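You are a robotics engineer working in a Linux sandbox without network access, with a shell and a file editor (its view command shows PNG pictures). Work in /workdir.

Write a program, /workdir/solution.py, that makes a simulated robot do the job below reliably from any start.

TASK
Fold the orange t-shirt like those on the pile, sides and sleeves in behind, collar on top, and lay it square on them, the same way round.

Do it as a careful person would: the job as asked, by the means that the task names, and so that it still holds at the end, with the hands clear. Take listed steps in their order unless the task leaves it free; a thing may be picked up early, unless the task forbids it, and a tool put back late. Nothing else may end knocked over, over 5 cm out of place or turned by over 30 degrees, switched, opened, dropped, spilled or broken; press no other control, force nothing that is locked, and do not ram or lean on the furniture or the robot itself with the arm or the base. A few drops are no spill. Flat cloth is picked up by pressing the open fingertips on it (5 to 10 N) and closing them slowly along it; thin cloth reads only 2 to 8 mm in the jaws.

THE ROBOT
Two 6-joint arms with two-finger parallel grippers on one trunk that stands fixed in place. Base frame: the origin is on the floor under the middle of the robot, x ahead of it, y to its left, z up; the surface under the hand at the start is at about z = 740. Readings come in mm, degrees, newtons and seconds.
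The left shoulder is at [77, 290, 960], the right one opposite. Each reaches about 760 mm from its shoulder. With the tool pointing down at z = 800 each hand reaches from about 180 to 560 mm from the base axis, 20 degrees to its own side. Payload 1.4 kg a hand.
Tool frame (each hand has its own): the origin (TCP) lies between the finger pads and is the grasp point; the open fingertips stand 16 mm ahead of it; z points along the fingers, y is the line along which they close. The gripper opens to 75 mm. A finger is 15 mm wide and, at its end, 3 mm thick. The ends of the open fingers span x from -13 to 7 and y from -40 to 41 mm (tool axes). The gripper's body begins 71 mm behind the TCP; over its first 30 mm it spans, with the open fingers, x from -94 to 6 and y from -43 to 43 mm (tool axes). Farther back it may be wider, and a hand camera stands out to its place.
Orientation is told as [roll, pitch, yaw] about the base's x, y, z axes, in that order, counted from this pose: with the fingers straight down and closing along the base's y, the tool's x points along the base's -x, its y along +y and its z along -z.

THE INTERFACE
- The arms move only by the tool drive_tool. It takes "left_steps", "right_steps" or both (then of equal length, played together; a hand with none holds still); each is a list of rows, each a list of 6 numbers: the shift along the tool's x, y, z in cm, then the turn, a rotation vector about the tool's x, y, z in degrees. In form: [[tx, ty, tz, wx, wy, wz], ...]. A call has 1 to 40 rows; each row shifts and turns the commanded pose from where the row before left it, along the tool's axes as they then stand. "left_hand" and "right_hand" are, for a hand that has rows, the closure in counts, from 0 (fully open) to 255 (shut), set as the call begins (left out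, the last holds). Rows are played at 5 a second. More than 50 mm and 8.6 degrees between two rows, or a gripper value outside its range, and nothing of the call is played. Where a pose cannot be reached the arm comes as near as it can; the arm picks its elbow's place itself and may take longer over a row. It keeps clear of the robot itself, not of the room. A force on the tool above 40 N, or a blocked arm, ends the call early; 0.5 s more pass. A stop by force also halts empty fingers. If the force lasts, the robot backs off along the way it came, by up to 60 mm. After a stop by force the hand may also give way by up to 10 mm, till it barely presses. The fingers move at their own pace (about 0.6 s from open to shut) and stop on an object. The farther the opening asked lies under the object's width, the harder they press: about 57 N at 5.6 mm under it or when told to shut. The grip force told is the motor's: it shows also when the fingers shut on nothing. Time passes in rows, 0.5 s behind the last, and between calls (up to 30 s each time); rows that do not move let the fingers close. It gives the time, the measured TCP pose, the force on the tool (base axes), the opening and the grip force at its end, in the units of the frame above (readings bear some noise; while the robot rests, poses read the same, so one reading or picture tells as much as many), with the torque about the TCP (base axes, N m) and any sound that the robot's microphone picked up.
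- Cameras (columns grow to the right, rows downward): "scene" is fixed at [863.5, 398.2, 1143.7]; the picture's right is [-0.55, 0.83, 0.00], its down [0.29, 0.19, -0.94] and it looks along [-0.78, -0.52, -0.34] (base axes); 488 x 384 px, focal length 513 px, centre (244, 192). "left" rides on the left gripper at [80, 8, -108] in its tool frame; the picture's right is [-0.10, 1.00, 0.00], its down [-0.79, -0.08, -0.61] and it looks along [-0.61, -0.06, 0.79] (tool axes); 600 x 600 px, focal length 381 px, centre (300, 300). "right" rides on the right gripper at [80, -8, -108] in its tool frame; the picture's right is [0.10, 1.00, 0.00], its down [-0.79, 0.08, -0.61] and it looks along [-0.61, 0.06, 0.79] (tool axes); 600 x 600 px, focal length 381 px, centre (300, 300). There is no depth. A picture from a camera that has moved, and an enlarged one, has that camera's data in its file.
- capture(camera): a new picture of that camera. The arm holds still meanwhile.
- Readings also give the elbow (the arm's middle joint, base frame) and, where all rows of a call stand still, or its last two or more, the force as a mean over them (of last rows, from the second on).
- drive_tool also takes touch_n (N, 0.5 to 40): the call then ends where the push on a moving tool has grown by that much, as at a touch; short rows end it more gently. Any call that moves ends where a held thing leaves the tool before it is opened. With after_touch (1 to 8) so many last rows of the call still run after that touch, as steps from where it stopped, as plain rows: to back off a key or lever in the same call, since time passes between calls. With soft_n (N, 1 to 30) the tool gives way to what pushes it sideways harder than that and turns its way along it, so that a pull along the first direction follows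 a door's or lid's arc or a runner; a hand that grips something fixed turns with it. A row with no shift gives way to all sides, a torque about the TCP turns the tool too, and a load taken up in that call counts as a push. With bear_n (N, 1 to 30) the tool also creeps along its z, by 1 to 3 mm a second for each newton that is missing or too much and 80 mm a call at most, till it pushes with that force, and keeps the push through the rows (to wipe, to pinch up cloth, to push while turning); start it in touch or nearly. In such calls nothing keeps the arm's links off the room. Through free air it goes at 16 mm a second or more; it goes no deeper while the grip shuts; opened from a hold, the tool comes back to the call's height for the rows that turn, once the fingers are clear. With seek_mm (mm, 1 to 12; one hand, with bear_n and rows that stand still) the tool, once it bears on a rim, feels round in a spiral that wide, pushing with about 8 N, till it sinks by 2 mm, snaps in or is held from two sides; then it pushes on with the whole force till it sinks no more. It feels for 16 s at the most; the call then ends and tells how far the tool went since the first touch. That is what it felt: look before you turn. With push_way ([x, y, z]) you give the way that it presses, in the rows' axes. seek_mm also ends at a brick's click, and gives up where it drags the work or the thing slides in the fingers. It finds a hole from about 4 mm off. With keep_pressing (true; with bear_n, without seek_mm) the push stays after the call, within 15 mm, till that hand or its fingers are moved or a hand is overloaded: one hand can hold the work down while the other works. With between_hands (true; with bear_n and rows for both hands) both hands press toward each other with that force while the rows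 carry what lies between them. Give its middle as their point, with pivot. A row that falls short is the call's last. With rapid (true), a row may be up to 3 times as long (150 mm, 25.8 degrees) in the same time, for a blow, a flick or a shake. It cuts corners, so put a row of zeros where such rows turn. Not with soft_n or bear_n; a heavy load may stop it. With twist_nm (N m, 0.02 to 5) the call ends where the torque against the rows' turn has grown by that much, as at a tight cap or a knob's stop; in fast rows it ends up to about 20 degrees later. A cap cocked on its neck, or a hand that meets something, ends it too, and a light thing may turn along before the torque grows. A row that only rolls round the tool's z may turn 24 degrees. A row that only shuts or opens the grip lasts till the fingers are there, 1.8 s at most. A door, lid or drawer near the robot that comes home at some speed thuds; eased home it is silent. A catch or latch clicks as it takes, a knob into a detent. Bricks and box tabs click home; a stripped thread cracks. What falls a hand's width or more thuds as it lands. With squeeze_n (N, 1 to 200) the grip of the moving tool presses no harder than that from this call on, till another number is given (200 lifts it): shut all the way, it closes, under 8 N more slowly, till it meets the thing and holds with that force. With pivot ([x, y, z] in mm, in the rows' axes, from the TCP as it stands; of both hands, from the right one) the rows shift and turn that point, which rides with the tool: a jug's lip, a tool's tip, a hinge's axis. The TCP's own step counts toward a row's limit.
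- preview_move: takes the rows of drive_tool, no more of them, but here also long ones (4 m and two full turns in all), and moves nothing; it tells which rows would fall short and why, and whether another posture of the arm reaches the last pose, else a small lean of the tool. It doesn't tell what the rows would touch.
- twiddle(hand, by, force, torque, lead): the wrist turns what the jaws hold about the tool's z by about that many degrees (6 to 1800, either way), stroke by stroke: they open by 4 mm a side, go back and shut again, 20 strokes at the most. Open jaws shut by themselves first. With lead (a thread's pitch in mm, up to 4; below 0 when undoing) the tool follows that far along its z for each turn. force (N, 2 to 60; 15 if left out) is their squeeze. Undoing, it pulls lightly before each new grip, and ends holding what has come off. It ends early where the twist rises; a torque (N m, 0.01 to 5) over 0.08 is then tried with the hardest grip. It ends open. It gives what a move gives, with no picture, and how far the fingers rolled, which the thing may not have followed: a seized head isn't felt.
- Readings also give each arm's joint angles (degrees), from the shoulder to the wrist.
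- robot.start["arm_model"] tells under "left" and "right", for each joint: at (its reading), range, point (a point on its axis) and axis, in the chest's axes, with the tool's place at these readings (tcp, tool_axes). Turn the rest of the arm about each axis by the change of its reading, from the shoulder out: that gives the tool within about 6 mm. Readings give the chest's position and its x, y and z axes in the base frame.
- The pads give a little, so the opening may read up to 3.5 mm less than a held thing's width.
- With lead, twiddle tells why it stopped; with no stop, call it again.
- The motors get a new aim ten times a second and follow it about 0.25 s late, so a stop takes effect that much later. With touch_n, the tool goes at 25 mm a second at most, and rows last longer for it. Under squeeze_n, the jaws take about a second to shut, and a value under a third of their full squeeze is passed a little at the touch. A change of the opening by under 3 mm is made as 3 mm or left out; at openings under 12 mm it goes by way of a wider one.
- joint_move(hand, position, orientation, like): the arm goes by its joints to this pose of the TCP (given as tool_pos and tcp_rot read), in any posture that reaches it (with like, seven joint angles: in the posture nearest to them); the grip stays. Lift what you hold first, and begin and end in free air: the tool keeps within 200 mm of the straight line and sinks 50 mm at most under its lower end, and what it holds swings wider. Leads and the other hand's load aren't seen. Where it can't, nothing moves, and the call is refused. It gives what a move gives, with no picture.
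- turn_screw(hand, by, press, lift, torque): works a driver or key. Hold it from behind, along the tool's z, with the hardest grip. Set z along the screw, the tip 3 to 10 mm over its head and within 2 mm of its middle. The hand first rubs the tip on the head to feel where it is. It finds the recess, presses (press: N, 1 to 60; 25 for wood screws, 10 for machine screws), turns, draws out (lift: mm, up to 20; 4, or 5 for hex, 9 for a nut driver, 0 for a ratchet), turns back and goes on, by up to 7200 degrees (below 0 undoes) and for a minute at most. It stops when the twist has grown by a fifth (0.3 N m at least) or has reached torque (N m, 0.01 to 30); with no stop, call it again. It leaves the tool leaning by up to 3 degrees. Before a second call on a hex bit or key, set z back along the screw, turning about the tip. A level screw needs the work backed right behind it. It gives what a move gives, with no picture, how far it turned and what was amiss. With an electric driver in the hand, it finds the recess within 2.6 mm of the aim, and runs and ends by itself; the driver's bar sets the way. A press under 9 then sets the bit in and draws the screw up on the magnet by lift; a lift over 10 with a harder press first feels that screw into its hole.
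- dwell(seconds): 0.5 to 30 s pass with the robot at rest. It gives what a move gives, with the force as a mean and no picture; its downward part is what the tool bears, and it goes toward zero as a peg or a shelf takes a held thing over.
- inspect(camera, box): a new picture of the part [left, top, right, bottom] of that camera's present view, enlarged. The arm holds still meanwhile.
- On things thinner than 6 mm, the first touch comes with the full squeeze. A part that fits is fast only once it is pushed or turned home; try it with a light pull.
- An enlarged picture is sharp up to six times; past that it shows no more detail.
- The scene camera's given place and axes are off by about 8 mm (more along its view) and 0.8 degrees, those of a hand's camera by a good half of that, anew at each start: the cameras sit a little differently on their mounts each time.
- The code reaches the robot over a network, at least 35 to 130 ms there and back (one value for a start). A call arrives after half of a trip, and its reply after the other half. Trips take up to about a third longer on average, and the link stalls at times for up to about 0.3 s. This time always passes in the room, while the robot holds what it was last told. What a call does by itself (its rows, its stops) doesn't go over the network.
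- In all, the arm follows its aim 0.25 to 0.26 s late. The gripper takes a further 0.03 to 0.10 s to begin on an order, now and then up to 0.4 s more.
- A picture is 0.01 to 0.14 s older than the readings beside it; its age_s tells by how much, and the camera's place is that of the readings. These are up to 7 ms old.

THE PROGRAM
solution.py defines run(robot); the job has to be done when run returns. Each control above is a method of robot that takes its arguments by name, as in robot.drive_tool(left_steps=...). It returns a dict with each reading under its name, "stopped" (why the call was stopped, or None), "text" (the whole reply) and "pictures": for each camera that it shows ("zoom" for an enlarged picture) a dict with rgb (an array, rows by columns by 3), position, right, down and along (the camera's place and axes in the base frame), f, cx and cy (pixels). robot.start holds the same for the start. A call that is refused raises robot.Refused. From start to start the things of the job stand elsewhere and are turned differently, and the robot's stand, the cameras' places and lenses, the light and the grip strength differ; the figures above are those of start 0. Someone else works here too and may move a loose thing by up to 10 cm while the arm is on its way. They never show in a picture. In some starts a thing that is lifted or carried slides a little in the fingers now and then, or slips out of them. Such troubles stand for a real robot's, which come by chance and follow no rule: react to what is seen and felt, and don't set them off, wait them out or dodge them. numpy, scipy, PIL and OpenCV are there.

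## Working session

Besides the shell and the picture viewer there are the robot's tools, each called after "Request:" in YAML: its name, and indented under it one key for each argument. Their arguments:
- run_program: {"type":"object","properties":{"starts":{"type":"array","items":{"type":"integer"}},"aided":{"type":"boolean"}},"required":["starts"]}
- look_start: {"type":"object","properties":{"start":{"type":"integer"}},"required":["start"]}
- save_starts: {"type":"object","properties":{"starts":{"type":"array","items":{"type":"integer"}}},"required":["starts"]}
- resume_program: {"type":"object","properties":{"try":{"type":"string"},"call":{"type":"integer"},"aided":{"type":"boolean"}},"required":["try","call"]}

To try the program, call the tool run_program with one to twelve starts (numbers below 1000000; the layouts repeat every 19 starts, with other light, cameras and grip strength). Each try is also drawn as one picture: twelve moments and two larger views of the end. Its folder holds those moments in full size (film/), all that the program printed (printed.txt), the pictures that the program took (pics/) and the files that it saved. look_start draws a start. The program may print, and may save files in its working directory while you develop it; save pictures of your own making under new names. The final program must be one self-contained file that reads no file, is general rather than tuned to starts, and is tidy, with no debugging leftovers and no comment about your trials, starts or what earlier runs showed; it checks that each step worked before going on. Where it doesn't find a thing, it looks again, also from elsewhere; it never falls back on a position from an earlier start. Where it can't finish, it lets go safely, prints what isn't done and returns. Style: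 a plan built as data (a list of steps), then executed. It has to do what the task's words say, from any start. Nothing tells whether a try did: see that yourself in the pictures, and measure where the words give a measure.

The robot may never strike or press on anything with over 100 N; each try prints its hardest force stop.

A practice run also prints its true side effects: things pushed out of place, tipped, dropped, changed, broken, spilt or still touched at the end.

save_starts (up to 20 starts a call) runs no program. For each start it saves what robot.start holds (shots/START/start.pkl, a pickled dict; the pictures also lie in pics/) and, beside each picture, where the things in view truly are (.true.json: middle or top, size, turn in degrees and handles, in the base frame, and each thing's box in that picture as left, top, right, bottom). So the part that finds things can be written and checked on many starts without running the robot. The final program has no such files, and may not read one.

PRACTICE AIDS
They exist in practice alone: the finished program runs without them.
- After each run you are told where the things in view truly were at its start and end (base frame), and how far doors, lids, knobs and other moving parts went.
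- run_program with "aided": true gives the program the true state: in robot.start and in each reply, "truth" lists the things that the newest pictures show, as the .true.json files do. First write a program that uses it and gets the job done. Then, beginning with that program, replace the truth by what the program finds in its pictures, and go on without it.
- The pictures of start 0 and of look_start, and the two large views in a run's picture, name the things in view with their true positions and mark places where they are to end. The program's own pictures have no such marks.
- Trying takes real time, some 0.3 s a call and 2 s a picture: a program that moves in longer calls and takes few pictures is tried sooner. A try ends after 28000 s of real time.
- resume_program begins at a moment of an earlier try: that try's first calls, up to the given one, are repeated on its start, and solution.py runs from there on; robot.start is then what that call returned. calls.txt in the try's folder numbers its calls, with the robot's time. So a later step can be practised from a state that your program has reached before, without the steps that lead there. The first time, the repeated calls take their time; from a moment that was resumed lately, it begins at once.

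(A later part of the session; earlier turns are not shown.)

```bash
cd /workdir && cat src/rig.py src/look.py
```

```text
# ---------------------------------------------------------------- moving

class Trouble(Exception):
    """A step did not work out; the plan decides how to go on."""


ROW_TIME, ROW_TURN, TRAVEL_SPEED = 0.2, 7.4, 210.0
FRICTION_LAG = np.array([0.17, 0.55, 0.35, 0.25, 0.35, 0.35])
ARMS_GAP, TRUNK_GAP, FLOOR_GAP = 60.0, 42.0, 9.0
TWISTS_AND_LEANS = grid(np.arange(-180, 180, 15), [-62, -45, -30, -15, 0, 8, 16, 24, 31, 38, 44, 55, 67, 80, 95, 110])
BULKY = np.r_[4:15, 18, 19]                   # the balls from the forearm on, without the fingers


def through(points, pieces=12):
    """A finely drawn polyline through the given points."""
    points = np.asarray(points, float)
    ticks = np.linspace(0, len(points) - 1, (len(points) - 1) * pieces + 1)
    return np.column_stack([np.interp(ticks, np.arange(len(points)), column) for column in points.T])


def rows_of(tracks, speed):
    """Resamples finely drawn joint tracks into rows that all hands play together."""
    span = 0.0
    for hand, track in tracks.items():
        place, axes = pose_of(hand, track, TCP)
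        turned = norm(turn_of(axes[:-1].transpose(0, 2, 1) @ axes[1:]))
        span = np.maximum(span, np.maximum(norm(np.diff(place, axis=0)) / (speed * ROW_TIME), turned / ROW_TURN))
    clock = np.r_[0.0, np.cumsum(span + 1e-6)]
    ticks = np.linspace(0, clock[-1], math.ceil(clock[-1]) + 1)[1:]
    return {hand: np.column_stack([np.interp(ticks, clock, q) for q in track.T]) for hand, track in tracks.items()}


class Postures:
    """The ways in which a hand can reach a waypoint: x, y, z, the wanted yaw and how much that matters."""

    def __init__(self, hand, waypoint, floor):
        twist, lean = TWISTS_AND_LEANS.T
        joints = joints_for(hand, waypoint[:3], attitude(waypoint[3] + twist, lean))
        fits = np.flatnonzero(slack(joints) > 4.0)
        spheres = balls(hand, joints[fits])[:, BULKY]
        room = np.minimum((spheres[..., 2] - BALL_RADII[BULKY] - floor(spheres)).min(1) - FLOOR_GAP,
                          trunk_gap(hand, joints[fits]) - TRUNK_GAP)
        fits = fits[room > 0]
        if not len(fits):
            raise Trouble(f"the {hand} hand cannot reach {np.round(waypoint[:3])}")
        self.joints = joints[fits]
        self.spheres = balls(hand, self.joints)[:, 2:].astype(np.float32)
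        strain = 0.1 * (lean[fits] / 45) ** 2 + 0.5 / slack(self.joints)
        self.costs = [strain + waypoint[4] * (wrap(twist[fits] + flip) / 45) ** 2 for flip in (0, 180)]

    def gaps(self, other):
        apart = cdist(self.spheres.reshape(-1, 3), other.spheres.transpose(1, 0, 2).reshape(-1, 3))
        apart = (apart.reshape(self.spheres.shape[:2] + (-1,)) - BALL_RADII[2:, None]).min(1)
        return (apart.reshape(len(apart), -1, len(other.joints)) - BALL_RADII[2:, None]).min(1)

    def steps_from(self, other):
        return (cdist(self.joints, other.joints, "sqeuclidean") / 45 ** 2).astype(np.float32)


def plan_tracks(paths, floor, start=None):
    """The cheapest joint tracks along the hands' waypoints that keep the arms apart, and their cost."""
    options = [[Postures(hand, waypoint, floor) for waypoint in path] for hand, path in paths.items()]
    for hand, line in zip(paths if start else (), options):
        line[0].costs = [cost + (norm(line[0].joints - start[hand]) / 20) ** 2 for cost in line[0].costs]
    crowding = [np.maximum(0, ARMS_GAP - both[0].gaps(both[1])) ** 2 / 12 if len(both) == 2 else 0.0
                for both in zip(*options)]
    steps = [[after.steps_from(before) for before, after in zip(line, line[1:])] for line in options]
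    best = None
    for flips in np.ndindex((2,) * len(paths)):
        totals = []
        for k, both in enumerate(zip(*options)):
            total = totals[-1] if k else 0.0
            if k and len(both) == 1:
                total = (steps[0][k - 1] + total).min(1)
            elif k:
                rows, columns = (np.argsort(total.min(axis))[:40] for axis in (1, 0))
                total = (steps[0][k - 1][:, rows, None] + total[np.ix_(rows, columns)]).min(1)
                total = (total[:, :, None] + steps[1][k - 1].T[columns]).min(1)
            totals.append(total + crowding[k] + sum(np.ix_(*(one.costs[flip] for one, flip in zip(both, flips)))))
        if best is None or totals[-1].min() < best[-1].min():
            best = totals
    picks = []
    for k in reversed(range(len(best))):
        onward = sum(np.ix_(*(line[k][pick] for line, pick in zip(steps, picks[0])))) if picks else 0.0
        picks.insert(0, np.unravel_index((best[k] + onward).argmin(), best[k].shape))
    tracks = {hand: np.array([one.joints[pick[i]] for one, pick in zip(options[i], picks)]) for i, hand in enumerate(paths)}
    if len(tracks) == 2 and arms_gap({hand: through(track, 3) for hand, track in tracks.items()}).min() < ARMS_GAP - 12:
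        raise Trouble("the arms would be in each other's way")
    return tracks, best[-1].min()


class Rig:
    """The robot, moved in calibrated coordinates."""

    def __init__(self, robot):
        self.robot, self.reply = robot, robot.start
        self.calibration = Calibration()
        self.order, self.aim, self.trend = {}, {}, {}
        self.take_readings_as_orders(HANDS)

    @property
    def table_z(self):
        return self.calibration.table_z

    def read_pose(self, hand):
        axes = Rotation.from_euler("xyz", self.reply[hand + "_tcp_rot"], degrees=True).as_matrix() @ DOWN
        return np.array(self.reply[hand + "_tool_pos"], float), axes

    def read_joints(self, hand):
        return joints_for(hand, *self.read_pose(hand), TCP)

    def corrected(self, hand, joints):
        return joints + self.calibration.joint_error(hand, joints)

    def joints(self, hand):
        """The true joint angles that the hand was last sent to."""
        return self.corrected(hand, self.aim[hand])

    def held(self, hands):
        return {hand: self.joints(hand) for hand in hands}

    def tip(self, hand):
        return pose_of(hand, self.corrected(hand, self.read_joints(hand)))[0]

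    def width(self, hand):
        return self.reply[hand + "_gripper_width"]

    def force(self, hand):
        return np.array(self.reply.get(hand + "_mean force", self.reply[hand + "_ft_force"]), float)

    def take_readings_as_orders(self, hands):
        for hand in hands:
            self.order[hand], self.aim[hand], self.trend[hand] = self.read_pose(hand), self.read_joints(hand), np.zeros(6)

    def step_to(self, hand, joints):
        """The row that takes the hand's order to true joint angles, ahead of friction."""
        error = self.calibration.joint_error
        aim = joints - error(hand, joints - error(hand, joints))
        self.trend[hand], self.aim[hand] = np.clip(self.trend[hand] + aim - self.aim[hand], -1, 1), aim
        place, axes = self.order[hand]
        goal = pose_of(hand, np.clip(aim + FRICTION_LAG * self.trend[hand], LOW, HIGH), TCP)
        shift, turned = axes.T @ (goal[0] - place), turn_of(axes.T @ goal[1])
        share = 1 / max(1, norm(shift) / 49.8, norm(turned) / 8.55)
        self.order[hand] = place + axes @ shift * share, axes @ turn(turned * share)
        return (np.r_[shift / 10, turned] * share).tolist()

    def drive(self, steps, opening=None, **options):
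        """Plays rows; False if one of them fell short."""
        for hand, rows in steps.items():
            options[hand + "_steps"] = rows
            if opening is not None:
                options[hand + "_hand"] = int(round(255 * (1 - opening / FULL_OPENING)))
        try:
            self.reply = self.robot.drive_tool(**options)
            fault = self.reply["stopped"]
        except self.robot.Refused as refusal:
            fault = str(refusal)
        short = any("out of reach" in key for key in self.reply)
        if fault or short:
            self.take_readings_as_orders(steps)
        if fault:
            raise Trouble(f"a move was cut short: {fault}")
        return not short

    def play(self, rows, opening=None, **options):
        """Drives the hands through rows of joint angles, going on past a row that falls a little short."""
        count, first, shortfalls = len(next(iter(rows.values()))), 0, 0
        while first < count:
            batch = {hand: joints[first:first + 40] for hand, joints in rows.items()}
            if self.drive({hand: [self.step_to(hand, q) for q in batch[hand]] for hand in rows}, opening, **options):
                first += 40
                continue
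            shortfalls += 1
            first += 1 + sum(norm(batch[hand] - self.joints(hand)) for hand in rows).argmin()
            if shortfalls > 5:
                raise Trouble("the arms cannot follow their way")

    def follow(self, tracks, speed=TRAVEL_SPEED, opening=None, **options):
        """Drives the hands from where they are along tracks of joint angles."""
        tracks = {hand: through(np.vstack([self.joints(hand), track]), 6) for hand, track in tracks.items()}
        self.play(rows_of(tracks, speed), opening, **options)

    def travel(self, goals, opening=None):
        """Takes empty hands to joint angles, keeping clear of each other, the trunk and the cloth."""
        now = {hand: self.joints(hand) for hand in HANDS}
        end = {hand: goals.get(hand, now[hand]) for hand in HANDS}
        best = None
        for detours in grid(range(4), range(4)).astype(int):
            tracks, gaps = {}, []
            for hand, detour in zip(HANDS, detours):
                middle = (now[hand] + end[hand]) / 2
                middle += ([0] * 6, [0, -12, -5, 0, 0, 0], [-18, -14, 0, 0, 0, 0], [-40, -25, 5, 0, 0, 0])[detour]
                tracks[hand] = through([now[hand], middle, end[hand]])
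                low = (balls(hand, tracks[hand])[..., 2] - BALL_RADII).min(1)
                gaps += [trunk_gap(hand, tracks[hand]), 35.0 + low - min(low[0], low[-1], self.table_z + 110)]
            gaps.append(arms_gap(tracks) - 30.0)
            fault = sum(max(0.0, min(30.0, gap[0], gap[-1]) - gap.min()) for gap in gaps)
            if best is None or fault + detours.sum() < best[0]:
                best = fault + detours.sum(), tracks
            if best[0] < 1:
                break
        self.play(rows_of(best[1], TRAVEL_SPEED), opening)

    def set_fingers(self, hands, opening):
        self.drive({hand: [[0.0] * 6] for hand in hands}, opening)

    def shot_of(self, hand, picture):
        shot = Shot(hand, picture, self.read_joints(hand))
        shot.hide_balls(balls(OTHER[hand], self.read_joints(OTHER[hand])), BALL_RADII + 8)
        self.calibration.add(shot, self.width(hand) > FULL_OPENING - 1)
        return shot

    def shoot(self, hand):
        return self.shot_of(hand, self.robot.capture(camera=hand)["pictures"][hand])


# ---------------------------------------------------------------- looking at the table

CAMERA_AXES = np.array([[0.0, -0.79, -0.61], [1.0, 0.0, 0.0], [0.0, -0.61, 0.79]])


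def view_quality(hand, joints, spots):
    """How well the hand's camera would see each spot, from 0 to 1."""
    lens, axes = pose_of(hand, joints, LENS)
    rays = spots - lens[:, None]
    v = rays @ (axes @ turn([0, 0, 5.7 * SIDE[hand]]) @ CAMERA_AXES)
    x, y = v[..., 0] / np.maximum(v[..., 2], 1), v[..., 1] / np.maximum(v[..., 2], 1)
    seen = (np.abs(x) < 0.74) & (y > -0.74) & (y < -0.22 + np.maximum(np.abs(x) - 0.42, 0))
    return seen * (unit(rays)[..., 2] ** 2)


def viewpoint(rig, hand, spots, seen, other):
    """Joint angles from which the hand adds most to what is seen of the spots."""
    chance = np.random.default_rng(0)
    low, high = np.array([-100, -30, 45, 20, 35, -110]), np.array([85, 60, 120, 80, 145, 110])
    joints, now = chance.uniform(low, high, (1200, 6)), rig.joints(hand)
    for scatter in (12.0, 7.0, 4.0, 2.0):
        quality = view_quality(hand, joints, spots)
        tip = pose_of(hand, joints)[0]
        score = (np.maximum(quality, seen) + 0.25 * quality).mean(1) - np.abs(joints - now).max(1) / 1500
        score -= np.maximum(0, rig.table_z + 200 - tip[:, 2]) / 100
        top = np.argsort(-score)[:250]
        gap = np.minimum(arms_gap({hand: joints[top], OTHER[hand]: other}), trunk_gap(hand, joints[top]))
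        best = joints[top[np.argsort(np.maximum(0, 70 - gap) / 100 - score[top])[:25]]]
        joints = np.r_[best, np.clip(np.repeat(best, 20, 0) + chance.normal(0, scatter, (500, 6)), low, high)]
    return best[0]


ASIDE = np.array([-5.0, -22.0, 100.0, 78.0, 90.0, 0.0])
OVERLOOK = np.array([40.0, -15.0, 90.0, 80.0, 122.0, -110.0])


def look_at(rig, places):
    """One shot of the places from each hand."""
    spots = at_height(places, rig.table_z)
    first = min(HANDS, key=lambda hand: abs(distance(hand, spots.mean(0)) - 480))
    goals = {first: viewpoint(rig, first, spots, 0.0, ASIDE)}
    goals[OTHER[first]] = viewpoint(rig, OTHER[first], spots, view_quality(first, goals[first][None], spots), goals[first])
    rig.travel(goals, FULL_OPENING)
    return [rig.shoot(hand) for hand in HANDS]


def around(centre, radius):
    offsets = grid(np.linspace(-1, 1, 9), np.linspace(-1, 1, 9))
    return np.asarray(centre)[:2] + offsets[norm(offsets) < 1.1] * radius


class TopView:
    """Shots joined into one view from straight above, leaving out what a box with the hidden corners covers."""

    def __init__(self, shots, chart, z, hidden=None):
        self.chart = chart
        self.rgb = np.zeros(chart.shape + (3,), np.uint8)
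        self.table, self.cloth = np.zeros(chart.shape, bool), np.zeros(chart.shape, bool)
        best = np.zeros(chart.shape, np.float32)
        for shot in shots:
            steep = shot.steepness() * (True if hidden is None else ~shot.silhouette(hidden))
            kinds = np.dstack([*colours(shot.rgb), steep > 0]).astype(np.float32)
            rgb, steep, kinds = shot.laid_on(chart, z, shot.rgb, steep, kinds)
            inside = kinds[..., 2] > 0.99
            better = inside & (steep > best)
            self.rgb[better], best[better] = rgb[better], steep[better]
            self.cloth |= inside & (kinds[..., 0] > 0.5)
            self.table |= inside & (kinds[..., 1] > 0.5)
        self.cloth &= ~self.table
        self.seen = best > 0
        red, _, blue = cv2.split(blur(self.rgb, 0.8) + 1)
        patch = np.ones((int(36 / chart.step),) * 2, np.uint8)
        self.ink = (self.seen & ~self.table & (red < 0.72 * cv2.morphologyEx(red, cv2.MORPH_CLOSE, patch))
                    & (blue / red > 1.3 * cv2.morphologyEx(blue / red, cv2.MORPH_OPEN, patch)))


def chart_around(centre, radius, step=1.0):
    return Chart(np.asarray(centre) - radius, np.asarray(centre) + radius, step)


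def parts_of(mask, chart, least_area):
    """The connected parts of a mask with their holes filled, largest first."""
    contours = cv2.findContours(mask.astype(np.uint8), cv2.RETR_EXTERNAL, cv2.CHAIN_APPROX_NONE)[0]
    return [cv2.fillPoly(np.zeros(mask.shape, np.uint8), [contour], 1) > 0
            for contour in sorted(contours, key=cv2.contourArea, reverse=True)
            if cv2.contourArea(contour) * chart.step ** 2 > least_area]


class Table:
    """The table top, as far as it has been seen."""

    def __init__(self, shots, z):
        view = TopView(shots, TABLE_CHART, z)
        parts = parts_of(cv2.morphologyEx(view.table.astype(np.uint8), cv2.MORPH_OPEN, disc(4)), TABLE_CHART, 50000)
        if not parts:
            raise Trouble("the table is not to be seen")
        top = cv2.fillPoly(np.zeros(TABLE_CHART.shape, np.uint8), [cv2.convexHull(np.argwhere(parts[0].T))], 1)
        self.depth = (ndimage.distance_transform_edt(top) - ndimage.distance_transform_edt(1 - top)) * TABLE_CHART.step

    def inside(self, places):
        """How far the places lie inside the table's edge."""
        return TABLE_CHART.read(self.depth, places)
```

```bash
cd /workdir && cat src/shirt.py src/carry.py
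```

```text
# ---------------------------------------------------------------- the shirt as seen from above
# Places on a shirt are (down, side): mm from the collar's tips toward the hem, and to the left of its middle.

def mirrored(half):
    half = np.array(half, float)
    return np.vstack([half, half[::-1] * [1, -1]])


OUTLINE = mirrored([[11, 0], [9, 38], [0, 54], [15, 66], [48, 134], [114, 248], [187, 200], [174, 161], [424, 157]])
EYE = np.array([[101.0, 33.0], [131.0, 46.5], [131.0, 18.0]])
PRINT = [EYE, EYE * [1, -1], mirrored([[135, 0], [147, 6.5]]),
         mirrored([[164, 14], [171, 25], [160, 35], [153, 55], [183, 38], [192, 16], [183, 9]])]
PRINT_MIDDLE, MIDDLE = np.array([150.0, 0.0]), np.array([212.0, 0.0])
RIM_STEP, PRINT_FOUND = 5.0, 0.62


class Frame:
    """A shirt's own axes on the table; the heading points toward its collar."""

    def __init__(self, place, angle, own=(0.0, 0.0)):
        self.angle, self.up, self.left = float(angle), way(angle), across(way(angle))
        self.axes = np.array([-self.up, self.left])
        self.origin = np.asarray(place, float)[:2] - np.asarray(own) @ self.axes

    def place(self, own):
        return self.origin + np.asarray(own, float) @ self.axes

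    def own(self, places):
        return (np.asarray(places)[..., :2] - self.origin) @ self.axes.T


def find_print(ink, chart):
    """The frame in which the chest print matches the dark pixels best, and how well (0 to 1)."""
    def stencil(angle, step):
        patch = Chart((-75 - step / 2,) * 2, (72, 72), step)
        frame = Frame((0, 0), angle, PRINT_MIDDLE)
        return blur(sum(patch.fill(frame.place(shape)) for shape in PRINT), 2.0 / step)

    def best_of(image, high, step, angles):
        found = []
        for angle in angles:
            mark = stencil(angle, step)
            score = 2 * cv2.matchTemplate(image, mark, cv2.TM_CCORR) / (
                cv2.matchTemplate(image ** 2, np.ones_like(mark), cv2.TM_CCORR) + (mark ** 2).sum())
            found.append((score.max(), angle, high - 72 - step * np.array(np.unravel_index(score.argmax(), score.shape))))
        return max(found, key=lambda one: one[0])

    image, high = np.pad(blur(ink, 2.0 / chart.step), 100), chart.high + 100 * chart.step
    _, angle, place = best_of(image[::3, ::3], high, 3 * chart.step, range(0, 360, 8))
    row, column = np.maximum((high - place - 82) / chart.step, 0).astype(int)
    size = int(168 / chart.step)
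    score, angle, place = best_of(image[row:row + size, column:column + size], high - chart.step * np.array([row, column]),
                                  chart.step, angle + np.arange(-7, 7.1, 0.5))
    return Frame(place, wrap(angle), PRINT_MIDDLE), float(score)


def rim_of(mask, chart):
    """Points round a mask's outer edge, evenly spaced, and the outward normal at each."""
    contour = max(cv2.findContours(mask.astype(np.uint8), cv2.RETR_EXTERNAL, cv2.CHAIN_APPROX_NONE)[0], key=len)
    line = ndimage.gaussian_filter1d(chart.place(contour[:, 0]), 3.0 / chart.step, axis=0, mode="wrap")
    length = np.r_[0.0, np.cumsum(norm(np.diff(line, axis=0)))]
    points = np.column_stack([np.interp(np.arange(0, length[-1], RIM_STEP), length, column) for column in line.T])
    return points, -across(unit(np.roll(points, -1, 0) - np.roll(points, 1, 0)))


def turned(points, angle):
    return points @ np.array([way(angle), across(way(angle))])


def fit_outline(rim, normals, guess):
    """The frame near the guess in which the rim follows the outline of a flat shirt best."""
    chart = chart_around((0, 0), 300)
    outline, outward_normals = rim_of(chart.fill(Frame((0, 0), 0, MIDDLE).place(OUTLINE)), chart)
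    tree, place, angle = cKDTree(np.c_[rim, 25 * normals]), guess.place(MIDDLE), guess.angle
    for tolerance in (16.0, 12.0, 9.0, 9.0):
        arms = turned(outline, angle)
        gap, nearest = tree.query(np.c_[place + arms, 25 * turned(outward_normals, angle)])
        weight, normal = np.exp(-0.5 * (gap / tolerance) ** 2), normals[nearest]
        slopes = np.c_[normal, np.radians(dot(across(arms), normal))]
        change = np.linalg.solve(slopes.T * weight @ slopes + 3 * np.eye(3),
                                 slopes.T * weight @ dot(rim[nearest] - place - arms, normal))
        place, angle = place + change[:2], angle + change[2]
    return Frame(place, wrap(angle), MIDDLE)


class Cloth:
    """One patch of orange cloth in a top view."""

    def __init__(self, view, mask):
        self.view, self.chart, self.mask = view, view.chart, mask
        self.rim, self.normals = rim_of(mask, self.chart)
        self.middle = self.chart.place(np.argwhere(mask).mean(0)[::-1])
        self.depth = cv2.distanceTransform(mask.astype(np.uint8), cv2.DIST_L2, 5) * self.chart.step
        ink = view.ink & (self.depth > 8)
        self.front_up = ink.sum() * self.chart.step ** 2 > 600
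        self.print_frame, self.print_score = find_print(ink, self.chart)
        self.frame = fit_outline(self.rim, self.normals, self.print_frame) if self.print_score > PRINT_FOUND else None

    def unseen_rim(self):
        return self.rim[~self.chart.read(self.view.seen, self.rim + 8 * self.normals)]

    def inset(self, depth):
        """Points that lie that far inside the rim."""
        return np.vstack([rim_of(part, self.chart)[0] for part in parts_of(self.depth > depth, self.chart, 100)])

    def span(self, frame, axis, at):
        """Where the cloth begins and ends along one axis of a frame, on a line at that value of the other."""
        own = np.moveaxis(np.meshgrid(np.arange(-330.0, 520.0), at + np.arange(-8, 9, 4)), 0, -1)
        inside = self.chart.read(self.mask, frame.place(own[..., ::-1] if axis else own))
        return np.median([line[on, 0][[0, -1]] if on.any() else [np.nan] * 2 for line, on in zip(own, inside)], 0)

    def ends(self, side):
        return self.span(self.frame, 0, side)

    def edge(self, side, down):
        """How far the cloth reaches out to one side (1 or -1)."""
        return side * self.span(self.frame, 1, down)[int(side > 0)]


def patches_of(view, table):
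    """Masks of the patches of cloth on the table, largest first."""
    solid = cv2.morphologyEx(view.cloth.astype(np.uint8), cv2.MORPH_CLOSE, disc(14 / view.chart.step)) > 0
    mask = (view.cloth | solid & ~view.table) & (table.inside(view.chart.places()) > -6)
    return parts_of(cv2.morphologyEx(mask.astype(np.uint8), cv2.MORPH_OPEN, disc(2)), view.chart, 6000)


class Pile:
    """The folded shirts: a box in the frame of the top one's print."""

    def __init__(self, shots, guess, table, table_z):
        self.bottom, self.top = table_z, table_z + 35.0
        for _ in range(2):
            sightings = self.sightings(shots, guess)
            if not sightings:
                raise Trouble("the pile is not to be seen")
            self.top += self.rise(sightings)
        self.frame = self.sightings(shots, guess)[0][1]
        view, below = (TopView(shots, chart_around(guess, 260), z) for z in (self.top - 4, table_z + 8))
        view.table |= below.table
        view.cloth &= ~view.table
        face = Cloth(view, max(patches_of(view, table), key=lambda mask: view.chart.read(mask, self.frame.place(PRINT_MIDDLE))))
        self.box = np.array([np.mean([face.span(self.frame, 0, side) for side in (-50, 50)], 0),
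                             np.mean([face.span(self.frame, 1, down) for down in (60, 120, 180)], 0)])

    def sightings(self, shots, guess):
        """The camera's place and the print's frame for each shot that shows it, from the nearest on."""
        found = []
        for shot in sorted(shots, key=lambda shot: norm(shot.position[:2] - guess)):
            view = TopView([shot], chart_around(guess, 220), self.top)
            near_cloth = cv2.erode(cv2.dilate(view.cloth.astype(np.uint8), disc(20)), disc(28)) > 0
            frame, score = find_print(view.ink & near_cloth, view.chart)
            if score > PRINT_FOUND:
                found.append((shot.position, frame))
        return found

    def rise(self, sightings):
        """How far above the assumed top the lines of sight to the print meet."""
        spots = np.array([frame.place(PRINT_MIDDLE) for _, frame in sightings])
        lenses = np.array([lens for lens, _ in sightings])
        slants = (lenses[:, :2] - spots) / (lenses[:, 2:] - self.top)
        slants -= slants.mean(0)
        return -(slants * spots).sum() / ((slants ** 2).sum() + 0.01)

    def follow(self, shots):
        """Takes note if the shots show that the pile has been shifted."""
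        for _, frame in self.sightings(shots, self.middle)[:1]:
            shift, turn_by = norm(frame.place(PRINT_MIDDLE) - self.frame.place(PRINT_MIDDLE)), abs(wrap(frame.angle - self.frame.angle))
            if shift < 130 and turn_by < 30 and (shift > 10 or turn_by > 4):
                self.frame = frame

    @property
    def middle(self):
        return self.frame.place(self.box.mean(1))

    @property
    def size(self):
        return np.ptp(self.box, axis=1)

    def corners(self, margin):
        level = self.frame.place(grid(*(self.box + [-margin, margin])))
        return np.vstack([at_height(level, self.bottom), at_height(level, self.top)])

    def gap(self, places):
        """How far the places lie outside the pile."""
        out = np.abs(self.frame.own(places) - self.box.mean(1)) - self.size / 2
        return norm(np.maximum(out, 0)) + np.minimum(out.max(-1), 0)

    def floor(self, places):
        return np.where(self.gap(places) < 30, self.top, self.bottom)


# ---------------------------------------------------------------- handling cloth

STIFFNESS = np.array([100.0, 100.0, 135.0, 50.0, 35.0, 35.0])      # of the joints, N m a radian
PINCH_FORCE, LEAST_CLOTH = 6.5, 0.7
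PARKED = np.array([-70.0, -22.0, 100.0, 78.0, 90.0, 0.0])


def shifted(hand, joints, shift):
    place, axes = pose_of(hand, joints)
    return joints_for(hand, place + shift, axes)


def pressed(hand, joints, force):
    """The joint angles to ask for, so that the soft arm presses down with that force at this pose."""
    rise = (pose_of(hand, joints + np.eye(6) * 0.1)[0] - pose_of(hand, joints)[0])[:, 2] / math.radians(0.1) / 1000
    return joints - np.degrees(rise * force / STIFFNESS)


def miss_of(rig, hand):
    """What the hand lacks of the place that it was sent to."""
    return np.clip(pose_of(hand, rig.joints(hand))[0] - rig.tip(hand), -15, 15)


def holds_cloth(rig, hand):
    return LEAST_CLOTH < rig.width(hand) < 17.0


def check_hold(rig, hands):
    for hand in hands:
        if not holds_cloth(rig, hand):
            raise Trouble(f"the {hand} hand holds no cloth")


def pinch(rig, goals):
    """Presses the open fingertips on the cloth and shuts them."""
    rig.follow({hand: shifted(hand, joints, 24 * UP)[None] for hand, joints in goals.items()})
    skid = {hand: 9.0 * pose_of(hand, joints)[1][:, 2] * [1, 1, 0] for hand, joints in goals.items()}
    aims = {hand: shifted(hand, joints, miss_of(rig, hand) * [1, 1, 0.6] - skid[hand]) for hand, joints in goals.items()}
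    rig.play({hand: np.array([shifted(hand, joints, 16 * UP), shifted(hand, joints, 5 * UP),
                              pressed(hand, joints, PINCH_FORCE / 2), pressed(hand, joints, PINCH_FORCE)])
              for hand, joints in aims.items()})
    rig.set_fingers(goals, 0.0)
    rig.play({hand: np.array([aims[hand], shifted(hand, joints, 10 * UP)]) for hand, joints in goals.items()})
    check_hold(rig, goals)


def pinch_margin(hand, places, yaw=None):
    """Roughly how far the places lie within the hand's reach for a pinch with about that yaw."""
    twist = 0.0 if yaw is None else np.abs(wrap(yaw - outward(hand, places), 180)) - 15
    reach = np.interp(twist, [0, 30, 45, 60, 75, 90], [665, 648, 622, 592, 548, 518])
    from_trunk = trunk_distance(at_height(places, 860.0)) - 105
    return np.minimum(reach - distance(hand, places), np.minimum(from_trunk, distance(hand, places) - 200))


def station(places, heights, care=0.0):
    """A stop on the hands' way, as their middle, the line between them and how much their yaw matters there."""
    heights = heights if isinstance(heights, dict) else dict.fromkeys(places, heights)
    ends = [at_height(places[hand], heights[hand]) for hand in HANDS if hand in places]
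    line = ends[0] - ends[-1]
    return np.r_[np.mean(ends, 0), heading(line), norm(line[:2]), line[2], care]


def abreast(middle, angle, width):
    return {hand: middle + SIDE[hand] * way(angle) * width / 2 for hand in HANDS}


class Carry:
    """The way of one or both hands through stations; without twist the fingers close across the line between them.

    It begins with a pinch at the first station, unless the hands hold on already at the joint angles `held`.
    """

    def __init__(self, stations, floor, twist=0.0, hands=HANDS, held=None):
        self.stations = stations = np.array(stations)
        stations[:, 3] = np.unwrap(stations[:, 3], period=360)
        legs = np.abs(np.diff(stations, axis=0))
        self.marks = np.r_[0, np.cumsum(np.ceil((norm(legs[:, :3]) + legs[:, 4] / 2) / 90 + legs[:, 3] / 40 + 1e-6))].astype(int)
        way_points = np.column_stack([np.interp(np.arange(self.marks[-1] + 1), self.marks, column) for column in stations.T])
        half = at_height(way(way_points[:, 3]) * way_points[:, 4:5], way_points[:, 5]) / 2
        paths = {hand: np.c_[way_points[:, :3] + SIDE[hand] * half, way_points[:, [3, 6]] + [twist, 0]] for hand in hands}
        plans, trouble = [], None
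        for lead_in, pinches in [({hand: paths[hand][:1] for hand in hands}, [])] if held else self.approaches(paths):
            try:
                tracks, cost = plan_tracks({hand: np.vstack([lead_in[hand], path[1:], path[-1] + [0, 0, 55, 0, 0]])
                                            for hand, path in paths.items()}, floor, held)
            except Trouble as refusal:
                trouble = refusal
                continue
            plans.append((cost, tracks, pinches))
            if stations[0, 4] > 240:
                break
        if not plans:
            raise trouble
        self.cost, self.tracks, self.pinches = min(plans, key=lambda plan: plan[0])
        self.marks += self.pinches[-1][0] if self.pinches else 0
        self.at = self.marks[0] if self.pinches else -1

    @staticmethod
    def approaches(paths):
        """Waypoints up to the first station, and who pinches at which: together, or in turn."""
        hover = np.array([0, 0, 55, 0, 0])
        yield {hand: [path[0] + hover, path[0]] for hand, path in paths.items()}, [(1, tuple(paths))]
        for first in paths if len(paths) == 2 else ():
            second, loose = OTHER[first], np.array([1, 1, 1, 1, 0.05])
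            here, there = paths[first][0], paths[second][0]
            waiting = [there * loose + [0, SIDE[second] * aside, height, 0, 0] for aside, height in ((150, 150), (150, 150), (50, 90))]
            yield ({first: [here + hover, here] + [here * loose + [0, 0, 10, 0, 0]] * 3,
                    second: waiting + [there + hover, there]}, [(1, (first,)), (4, (second,))])

    def pick_up(self, rig, opening):
        rig.travel({hand: self.tracks[hand][0] if hand in self.tracks else PARKED for hand in HANDS}, opening)
        done = 0
        for index, hands in self.pinches:
            if index > done + 1:
                rig.follow({hand: track[np.r_[done + 1:index, index - (hand in hands)]] for hand, track in self.tracks.items()})
            pinch(rig, {hand: self.tracks[hand][index] for hand in hands})
            done = index

    def go_to(self, rig, stop, speed=TRAVEL_SPEED):
        rig.follow({hand: track[self.at + 1:self.marks[stop] + 1] for hand, track in self.tracks.items()}, speed)
        self.at = self.marks[stop]
        check_hold(rig, self.tracks)

    def lay_down(self, rig, opening=24.0):
        self.go_to(rig, -1)
        rig.set_fingers(self.tracks, opening)
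        rig.follow({hand: track[-1:] for hand, track in self.tracks.items()})


def first_carry(options, *arguments):
    """The first of several lists of stations that the arms can follow."""
    trouble = Trouble("there is no way to take hold of the shirt")
    for stations in options:
        try:
            return Carry(stations, *arguments)
        except Trouble as refusal:
            trouble = refusal
    raise trouble
```

```bash
cd /workdir && cat src/job.py
```

```text
# ---------------------------------------------------------------- the folds, as ways for the hands

SHIRT_LENGTH, BODY_SIDE, SLEEVE_SIDE = 424.0, 158.0, 248.0
HELD_EDGE, HANGING_HEIGHT = 406.0, 465.0
FOLD_BULGE = 6.0                              # a fold comes to lie this far outside the line that was held


def moved(places, shift=0.0, stretch=0.0):
    apart = unit(places["left"] - places["right"])
    return {hand: place + shift + SIDE[hand] * apart * stretch / 2 for hand, place in places.items()}


def side_fold_way(places, inward, z):
    """Lifts the fold line till the side hangs free, and brings it back so that the side goes under."""
    return [station(moved(places, inward * shift, stretch), z + height, care) for shift, height, stretch, care in
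            ((0, 0, 0, 3), (40, 100, 30, 0.3), (150, 188, 50, 0.1), (145, 170, 50, 0.1), (70, 92, 50, 0.3), (-4, 12, 50, 2))]


def carried_fold_way(places, inward, new_places, new_inward, z):
    """The same fold, but the whole shirt is lifted by its line and laid out anew in another place."""
    hanging = [station(reachable(moved(spots, towards * shift, 50), z + height), z + height, 0.05) for spots, towards, shift, height in
               ((places, inward, 90, 365), (new_places, new_inward, 365, 365), (new_places, new_inward, 355, 325))]
    return side_fold_way(places, inward, z)[:2] + hanging + side_fold_way(new_places, new_inward, z)[3:]


def spreading_way(frame, width, z):
    """Sets the lower end of the hanging shirt down and draws it out, so that the held edge ends at the frame's hem."""
    line = frame.angle + (90 if frame.up[0] > 0 else -90)
    return [station(reachable(abreast(frame.place([down, 0]), line, width), z + height), z + height, care) for down, height, care in
            ((-50, HANGING_HEIGHT, 0.1), (-45, 415, 0.1), (200, 205, 0.1), (340, 78, 0.3), (HELD_EDGE, 22, 1))]


def half_fold_way(places, z, pile):
    """Lifts the strip by its middle till both halves hang, and takes it to the pile."""
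    return [station(places, z, 3), station(moved(places, 0, 10), z + 110, 0.4),
            station(moved(places, 0, 22), z + 255, 0.2)] + laying_way(norm(places["left"] - places["right"]) + 22, pile)[:1]


def laying_way(width, pile):
    """Sets the hanging collar down at the pile's collar and lays the rest toward its other end."""
    stations = []
    for down, height, care in ((15, 250, 0.1), (2, 212, 0.1), (85, 135, 0.2), (160, 62, 0.4), (200, 26, 0.8)):
        places = abreast(pile.frame.place([down, pile.box[1].mean()]), pile.frame.angle + 90, width)
        stations.append(station({hand: within_reach(hand, place, pile.top + height, -pile.frame.up)
                                 for hand, place in places.items()}, pile.top + height, care))
    return stations


def reach_at(z):
    return np.interp(z, [750, 770, 790, 810, 850, 900, 1000, 1100, 1250], [660, 695, 700, 728, 760, 776, 776, 762, 705])


def within_reach(hand, place, z, back):
    """The place, drawn back along a direction as far as the hand's reach at that height asks for."""
    trail = place + np.outer(np.arange(0, 400, 2), back)
    return trail[np.maximum(distance(hand, trail), reach_at(z)).argmin()]


def reachable(places, z):
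    """The places, moved till the hands reach them at that height and what hangs from them misses the trunk."""
    found = {}
    for hand, place in places.items():
        trail = within_reach(hand, place, z, -way(0)) + np.outer(np.arange(0, 400, 2), way(0))
        found[hand] = trail[((trunk_distance(at_height(trail, 860.0)) > 50) & (distance(hand, trail) > 180)).argmax()]
    return found


def best_frames(angles, margins_of):
    """For each heading the cost and the frame in which a list of margins (mm) is met best; the cheapest first."""
    middles, found = grid(np.arange(260, 600, 10), np.arange(-350, 450, 10)), []
    for angle in angles:
        margins = margins_of(lambda *own: middles + Frame((0, 0), angle, MIDDLE).place(own), angle)
        cost = sum(np.exp(np.minimum(-margin / 14, 30)) for margin in margins)
        found.append((cost.min(), Frame(middles[cost.argmin()], angle, MIDDLE)))
    return sorted(found, key=lambda one: one[0])


def fold_hands(angle):
    """The hands that take a fold line's collar end and hem end, for a shirt with that heading."""
    return HANDS if way(angle)[1] > 0 else HANDS[::-1]


def find_work_place(table, pile):
    """The frame in which the shirt is best folded: on the table, off the pile and with all folds in reach."""
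    def margins_of(at, angle):
        upper, lower = fold_hands(angle)
        yield pile.gap(at(0, 0)) - pile.gap(at(SHIRT_LENGTH, 0))
        for side, hand in zip((1, -1), HANDS):
            yield from (pinch_margin(upper, at(45, 83 * side), angle), pinch_margin(lower, at(400, 83 * side), angle),
                        pinch_margin(hand, at(220, 76 * side), angle + 90), at(220, 76 * side)[:, 0] - 340,
                        695 - distance(upper, at(80, 243 * side)), table.inside(at(424, 90 * side)) + 12,
                        table.inside(at(20, 90 * side)) + 12, table.inside(at(424, BODY_SIDE * side)) + 55,
                        pile.gap(at(424, 130 * side)), pile.gap(at(424, 90 * side)) - 25, pile.gap(at(15, 90 * side)) - 25,
                        pile.gap(at(280, 130 * side)), pile.gap(at(150, 200 * side)), pile.gap(at(212 + 80 * side, 0)) - 90)

    checked = []
    for cost, frame in best_frames(np.r_[-110:-45:12, 50:111:12], margins_of)[:9]:
        places = {hand: frame.place([220, 76 * SIDE[hand]]) for hand in HANDS}
        try:
            checked.append((cost + Carry(half_fold_way(places, pile.bottom, pile), pile.floor).cost / 2, frame))
        except Trouble:
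            continue
    if not checked:
        raise Trouble("there is no place where both hands could fold the shirt and take it to the pile")
    return min(checked, key=lambda one: one[0])[1]


def spreading_places(table, pile, width, toward, next_hands=None):
    """Frames in which to lay the shirt out, toward the robot or away, so that its corners or a fold line can be taken."""
    def margins_of(at, angle):
        for hand in HANDS:
            side = SIDE[hand] if toward else -SIDE[hand]
            first, last = at(-45, side * width / 2), at(HELD_EDGE, side * width / 2)
            yield from (reach_at(pile.bottom + 430) + 10 - distance(hand, first), distance(hand, first) - 170, first[:, 0] - 180,
                        reach_at(pile.bottom + 22) - distance(hand, last), distance(hand, last) - 200, last[:, 0] - 225,
                        pile.gap(last) - 35, pile.gap(at(212, 165 * side)), pile.gap(at(60, 165 * side)),
                        table.inside(last) + 25, table.inside(at(20, 90 * side)))
            if not next_hands:
                yield pinch_margin(hand, at(10, 130 * side))
            elif hand == next_hands[1]:
                yield 355 * way(angle)[1] * SIDE[next_hands[0]] - 100
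                for holder, down in zip(next_hands, (45, 400)):
                    yield from (pinch_margin(holder, at(down, 85 * side), angle) - 10, table.inside(at(down, 85 * side)) - 25)

    return [frame for _, frame in best_frames(np.arange(-30, 31, 5) + (0 if toward else 180), margins_of)[:5]]


# ---------------------------------------------------------------- the job

class Job:
    def __init__(self, robot):
        self.rig = Rig(robot)
        self.table = self.pile = self.work_place = self.shirt = None
        self.folded, self.trailing, self.hem_holds, self.laid = [], None, 0, False

    @property
    def z(self):
        return self.rig.table_z

    # ---- looking

    def survey(self):
        """Looks the table over, calibrates the hands on it and finds the pile and the shirt."""
        rig, shots = self.rig, []
        if not rig.calibration.shots:
            shots += [rig.shot_of(hand, rig.robot.start["pictures"][hand]) for hand in HANDS]
        rig.travel(dict.fromkeys(HANDS, OVERLOOK), FULL_OPENING)
        shots += [rig.shoot(hand) for hand in HANDS]
        for centre in ((430, 280), (430, -280)):
            shots += look_at(rig, around(centre, 380))
        rig.calibration.refine()
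        self.table = Table(shots, self.z)
        view = TopView(shots, TABLE_CHART, self.z + 35)
        masks = patches_of(view, self.table)
        if not masks:
            raise Trouble("there is no cloth to be seen")
        guess = max((Cloth(view, mask) for mask in masks[:4]), key=lambda cloth: cloth.print_score).middle
        close = look_at(rig, around(guess, 190))
        self.pile = Pile(close, guess, self.table, self.z)
        self.table = Table(shots + close, self.z)
        self.work_place = find_work_place(self.table, self.pile)
        self.look(self.shirt_in(shots, TABLE_CHART).middle, 200)

    def shirt_in(self, shots, chart):
        view = TopView(shots, chart, self.z + 6, self.pile.corners(9))
        masks = patches_of(view, self.table)
        if not masks:
            raise Trouble("the shirt is not to be seen")
        return Cloth(view, masks[0])

    def look(self, centre, radius):
        """Finds the shirt about that place, with more shots for as long as a part of its rim is out of sight."""
        shots, wanted, self.shirt = [], around(centre, radius), None
        for elsewhere in ((430, 300), (430, -300), (650, 0), None):
            shots += look_at(self.rig, wanted)
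            self.pile.follow(shots[-2:])
            try:
                rough = self.shirt_in(shots, TABLE_CHART)
            except Trouble:
                if elsewhere is None:
                    raise
                wanted = around(elsewhere, 380)
                continue
            self.shirt = self.shirt_in(shots, chart_around(rough.middle, 400))
            unseen = self.shirt.unseen_rim()
            unseen = unseen[(self.table.inside(unseen) > 12) & (self.pile.gap(unseen) > 45)]
            if len(unseen) < 3:
                return
            wanted = np.vstack([around(spot, 70)[::5] for spot in unseen[::len(unseen) // 6 + 1]])

    # ---- spreading the shirt out

    def band_is_flat(self):
        """Whether the middle band of the shirt, which will show in the end, lies flat with its front up."""
        shirt, sides = self.shirt, (-68, -54, 0, 54, 68)
        if shirt.frame is None:
            return False
        ends = np.array([shirt.ends(side) for side in sides])
        on_table = self.table.inside(shirt.frame.place([[SHIRT_LENGTH, side] for side in sides])) > 0
        return bool(np.all(np.abs(ends[:, 0] - [16, 3, 11, 3, 16]) < 14) and np.all(np.abs(ends[on_table, 1] - SHIRT_LENGTH) < 20)
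                    and norm(shirt.frame.own(shirt.print_frame.place(PRINT_MIDDLE)) - PRINT_MIDDLE) < 20)

    def is_spread(self):
        return self.band_is_flat() and all(self.shirt.edge(side, down) > 112 or side in self.folded
                                           for side in (1, -1) for down in (80, 150, 250, 350))

    def corner_pairs(self, leading):
        """Places for the hands, the best first: the two corners that lead in a direction, or else the cloth's two ends."""
        points = self.shirt.inset(18)
        points = points[(self.table.inside(points) > 14) & (self.pile.gap(points) > 35)]
        lines = points[:, None] - points
        merit = norm(lines) if leading is None else (points[:, None] + points) @ leading + 0.6 * np.abs(lines @ across(leading))
        fits = (np.outer(*(pinch_margin(hand, points) > -8 for hand in HANDS))
                & (norm(lines) > 150) & (lines[..., 1] > -0.35 * norm(lines)))
        for _ in range(8):
            if fits.any():
                pair = points[list(np.unravel_index(np.where(fits, merit + 0.05 * lines[..., 1], -np.inf).argmax(), fits.shape))]
                fits &= ~np.outer(*(norm(points - place) < 25 for place in pair))
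                yield dict(zip(HANDS, pair))

    def pull_taut(self, stop):
        """Moves the hands apart till the cloth pulls on them, and gives the width at which it just hangs straight."""
        rig = self.rig
        widths = np.arange(stop[4], 640, 35)
        carry = Carry([np.r_[stop[:4], width, stop[5:]] for width in widths], self.pile.floor, 90, HANDS, rig.held(HANDS))
        for index, width in enumerate(widths):
            if index:
                carry.go_to(rig, index)
            pull = (rig.force("right") - rig.force("left"))[:2] @ way(stop[3]) / 2
            if pull > 2.6:
                break
        return width - min(45, 9 * max(pull - 1.5, 0))

    def spread(self):
        """Takes the shirt up by its hem, or by the corners that hung lowest, and lays it out with its print on top."""
        rig, shirt, z, floor = self.rig, self.shirt, self.z, self.pile.floor
        by_hem = shirt.frame is not None and self.hem_holds < 1 + all(shirt.ends(side)[1] > 408 for side in (-110, 0, 110))
        leading = -shirt.frame.up if by_hem else self.trailing
        self.folded, self.trailing, self.hem_holds, self.laid = [], None, by_hem * (self.hem_holds + 1), False
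        above = np.array([430.0, self.work_place.place(MIDDLE)[1] / 2])
        try:
            carry = first_carry(([station(places, z, 1), station(places, z + 150, 0.1),
                                  station(abreast(above, 90, norm(places["left"] - places["right"]) - 20), z + HANGING_HEIGHT, 0.5)]
                                 for places in self.corner_pairs(leading)), floor, 90)
        except Trouble:
            return self.fetch()
        top_faces_away = (carry.stations[0, :2] - shirt.middle) @ across(way(carry.stations[0, 3])) > 0
        carry.pick_up(rig, 36)
        carry.go_to(rig, -1)
        width = self.pull_taut(carry.stations[-1])
        frames = spreading_places(self.table, self.pile, width, top_faces_away == shirt.front_up,
                                  fold_hands(self.work_place.angle) if by_hem else None)
        hanging = station(abreast(above, 90, width), z + HANGING_HEIGHT)
        carry = first_carry(([hanging] + spreading_way(frame, width, z) for frame in frames), floor, 90, HANDS, rig.held(HANDS))
        carry.lay_down(rig, 30)
        first, last = carry.stations[[1, -1], :2]
        self.trailing = unit(first - last)
        self.look(last + 200 * self.trailing, 320)

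    # ---- folding

    def side_is_folded(self, side):
        edges = np.array([self.shirt.edge(side, down) for down in range(60, 390, 40)])
        return bool(np.all(np.abs(edges - self.pile.size[1] / 2) < 24))

    def sides_folded(self, count):
        return len(self.folded) >= count

    def fold_line(self, side):
        """The collar end and the hem end of the line along which that side is to be folded, in the shirt's axes."""
        shirt, width, ends = self.shirt, self.pile.size[1] - 4, []
        for end, down, inset in ((0, 60, 22), (1, 380, -24)):
            out = side * ((width - shirt.edge(-side, down) if self.folded else width / 2) - FOLD_BULGE)
            ends.append([shirt.ends(out)[end] + inset, out])
        return np.array(ends)

    def fold_side(self):
        """Folds the next side, with its sleeve, in behind; the first fold also takes the shirt to the work place."""
        frame, new_frame, plans = self.shirt.frame, self.shirt.frame if self.folded else self.work_place, []
        for side in {1, -1} - set(self.folded):
            here, there = ((dict(zip(fold_hands(new_frame.angle), one.place(self.fold_line(side)))), -side * one.left)
                           for one in (frame, new_frame))
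            try:
                plans.append((Carry(side_fold_way(*here, self.z) if self.folded else carried_fold_way(*here, *there, self.z),
                                    self.pile.floor), side))
            except Trouble:
                continue
        if not plans:
            return self.spread()
        carry, side = min(plans, key=lambda plan: plan[0].cost)
        carry.pick_up(self.rig, 44)
        folded, self.folded, self.trailing, self.hem_holds = self.folded + [side], [], None, 0
        carry.lay_down(self.rig, 20)
        self.look(new_frame.place(MIDDLE), 290)
        if self.band_is_flat() and all(self.side_is_folded(side) for side in folded):
            self.folded = folded

    def fold_and_lay(self):
        """Lifts the strip by its middle, so that the lower half goes behind, and lays it on the pile."""
        shirt, rig, pile = self.shirt, self.rig, self.pile
        down = (shirt.ends(0)[1] + 18) / 2
        places = {hand: shirt.frame.place([down, SIDE[hand] * (shirt.edge(SIDE[hand], down) - 14)]) for hand in HANDS}
        stations = half_fold_way(places, self.z, pile)
        carry = Carry(stations + laying_way(stations[-1][4], pile)[1:], pile.floor)
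        carry.pick_up(rig, 52)
        carry.go_to(rig, 2)
        carry.go_to(rig, 3)
        carry.lay_down(rig)
        self.laid = True
        self.final = look_at(rig, around(pile.middle, 190))

    # ---- after trouble

    def fetch(self):
        """Takes the shirt with one hand where both cannot get at it."""
        points = self.shirt.inset(18)
        points = points[(self.table.inside(points) > 14) & (self.pile.gap(points) > 35)]
        if not len(points):
            raise Trouble("no part of the shirt lies free on the table")
        merits = {hand: np.minimum(pinch_margin(hand, points), 40) * 5 + norm(points - self.shirt.middle) for hand in HANDS}
        hand = max(HANDS, key=lambda one: merits[one].max())
        place = points[merits[hand].argmax()]
        Carry([station({hand: place}, self.z + height) for height in (0, 60)], self.pile.floor, 0, (hand,)).pick_up(self.rig, 40)
        self.draw_out(hand)

    def draw_out(self, hand):
        """Lays what one hand holds out in a line across the work place."""
        rig, middle = self.rig, self.work_place.place(MIDDLE)
        place, onward = pose_of(hand, rig.joints(hand))[0], way(62 * SIDE[hand])
        stops = [(place[:2], place[2] - self.z + 10), (place[:2], 380), (middle - 230 * onward, 500),
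                 (middle - 230 * onward, 440), (middle, 220), (middle + 240 * onward, 30)]
        self.folded, self.trailing = [], None
        Carry([station(reachable({hand: spot}, self.z + height), self.z + height) for spot, height in stops],
              self.pile.floor, 0, (hand,), rig.held((hand,))).lay_down(rig, 36)
        self.look(middle, 340)

    def let_go(self, hands):
        rig = self.rig
        rig.set_fingers(hands, 36)
        lifted = {hand: shifted(hand, rig.joints(hand), 50 * UP) for hand in hands}
        if all(slack(joints) > 0 for joints in lifted.values()):
            rig.follow({hand: joints[None] for hand, joints in lifted.items()})

    def recover(self):
        """Puts down whatever the hands still hold, and looks again."""
        rig = self.rig
        holding = [hand for hand in HANDS[::-1] if holds_cloth(rig, hand) and rig.tip(hand)[2] > self.z + 40][:1]
        self.let_go([hand for hand in HANDS if hand not in holding])
        if holding:
            rig.travel({OTHER[holding[0]]: PARKED})
            self.draw_out(holding[0])
        elif self.work_place:
            self.look(self.work_place.place(MIDDLE), 340)
```

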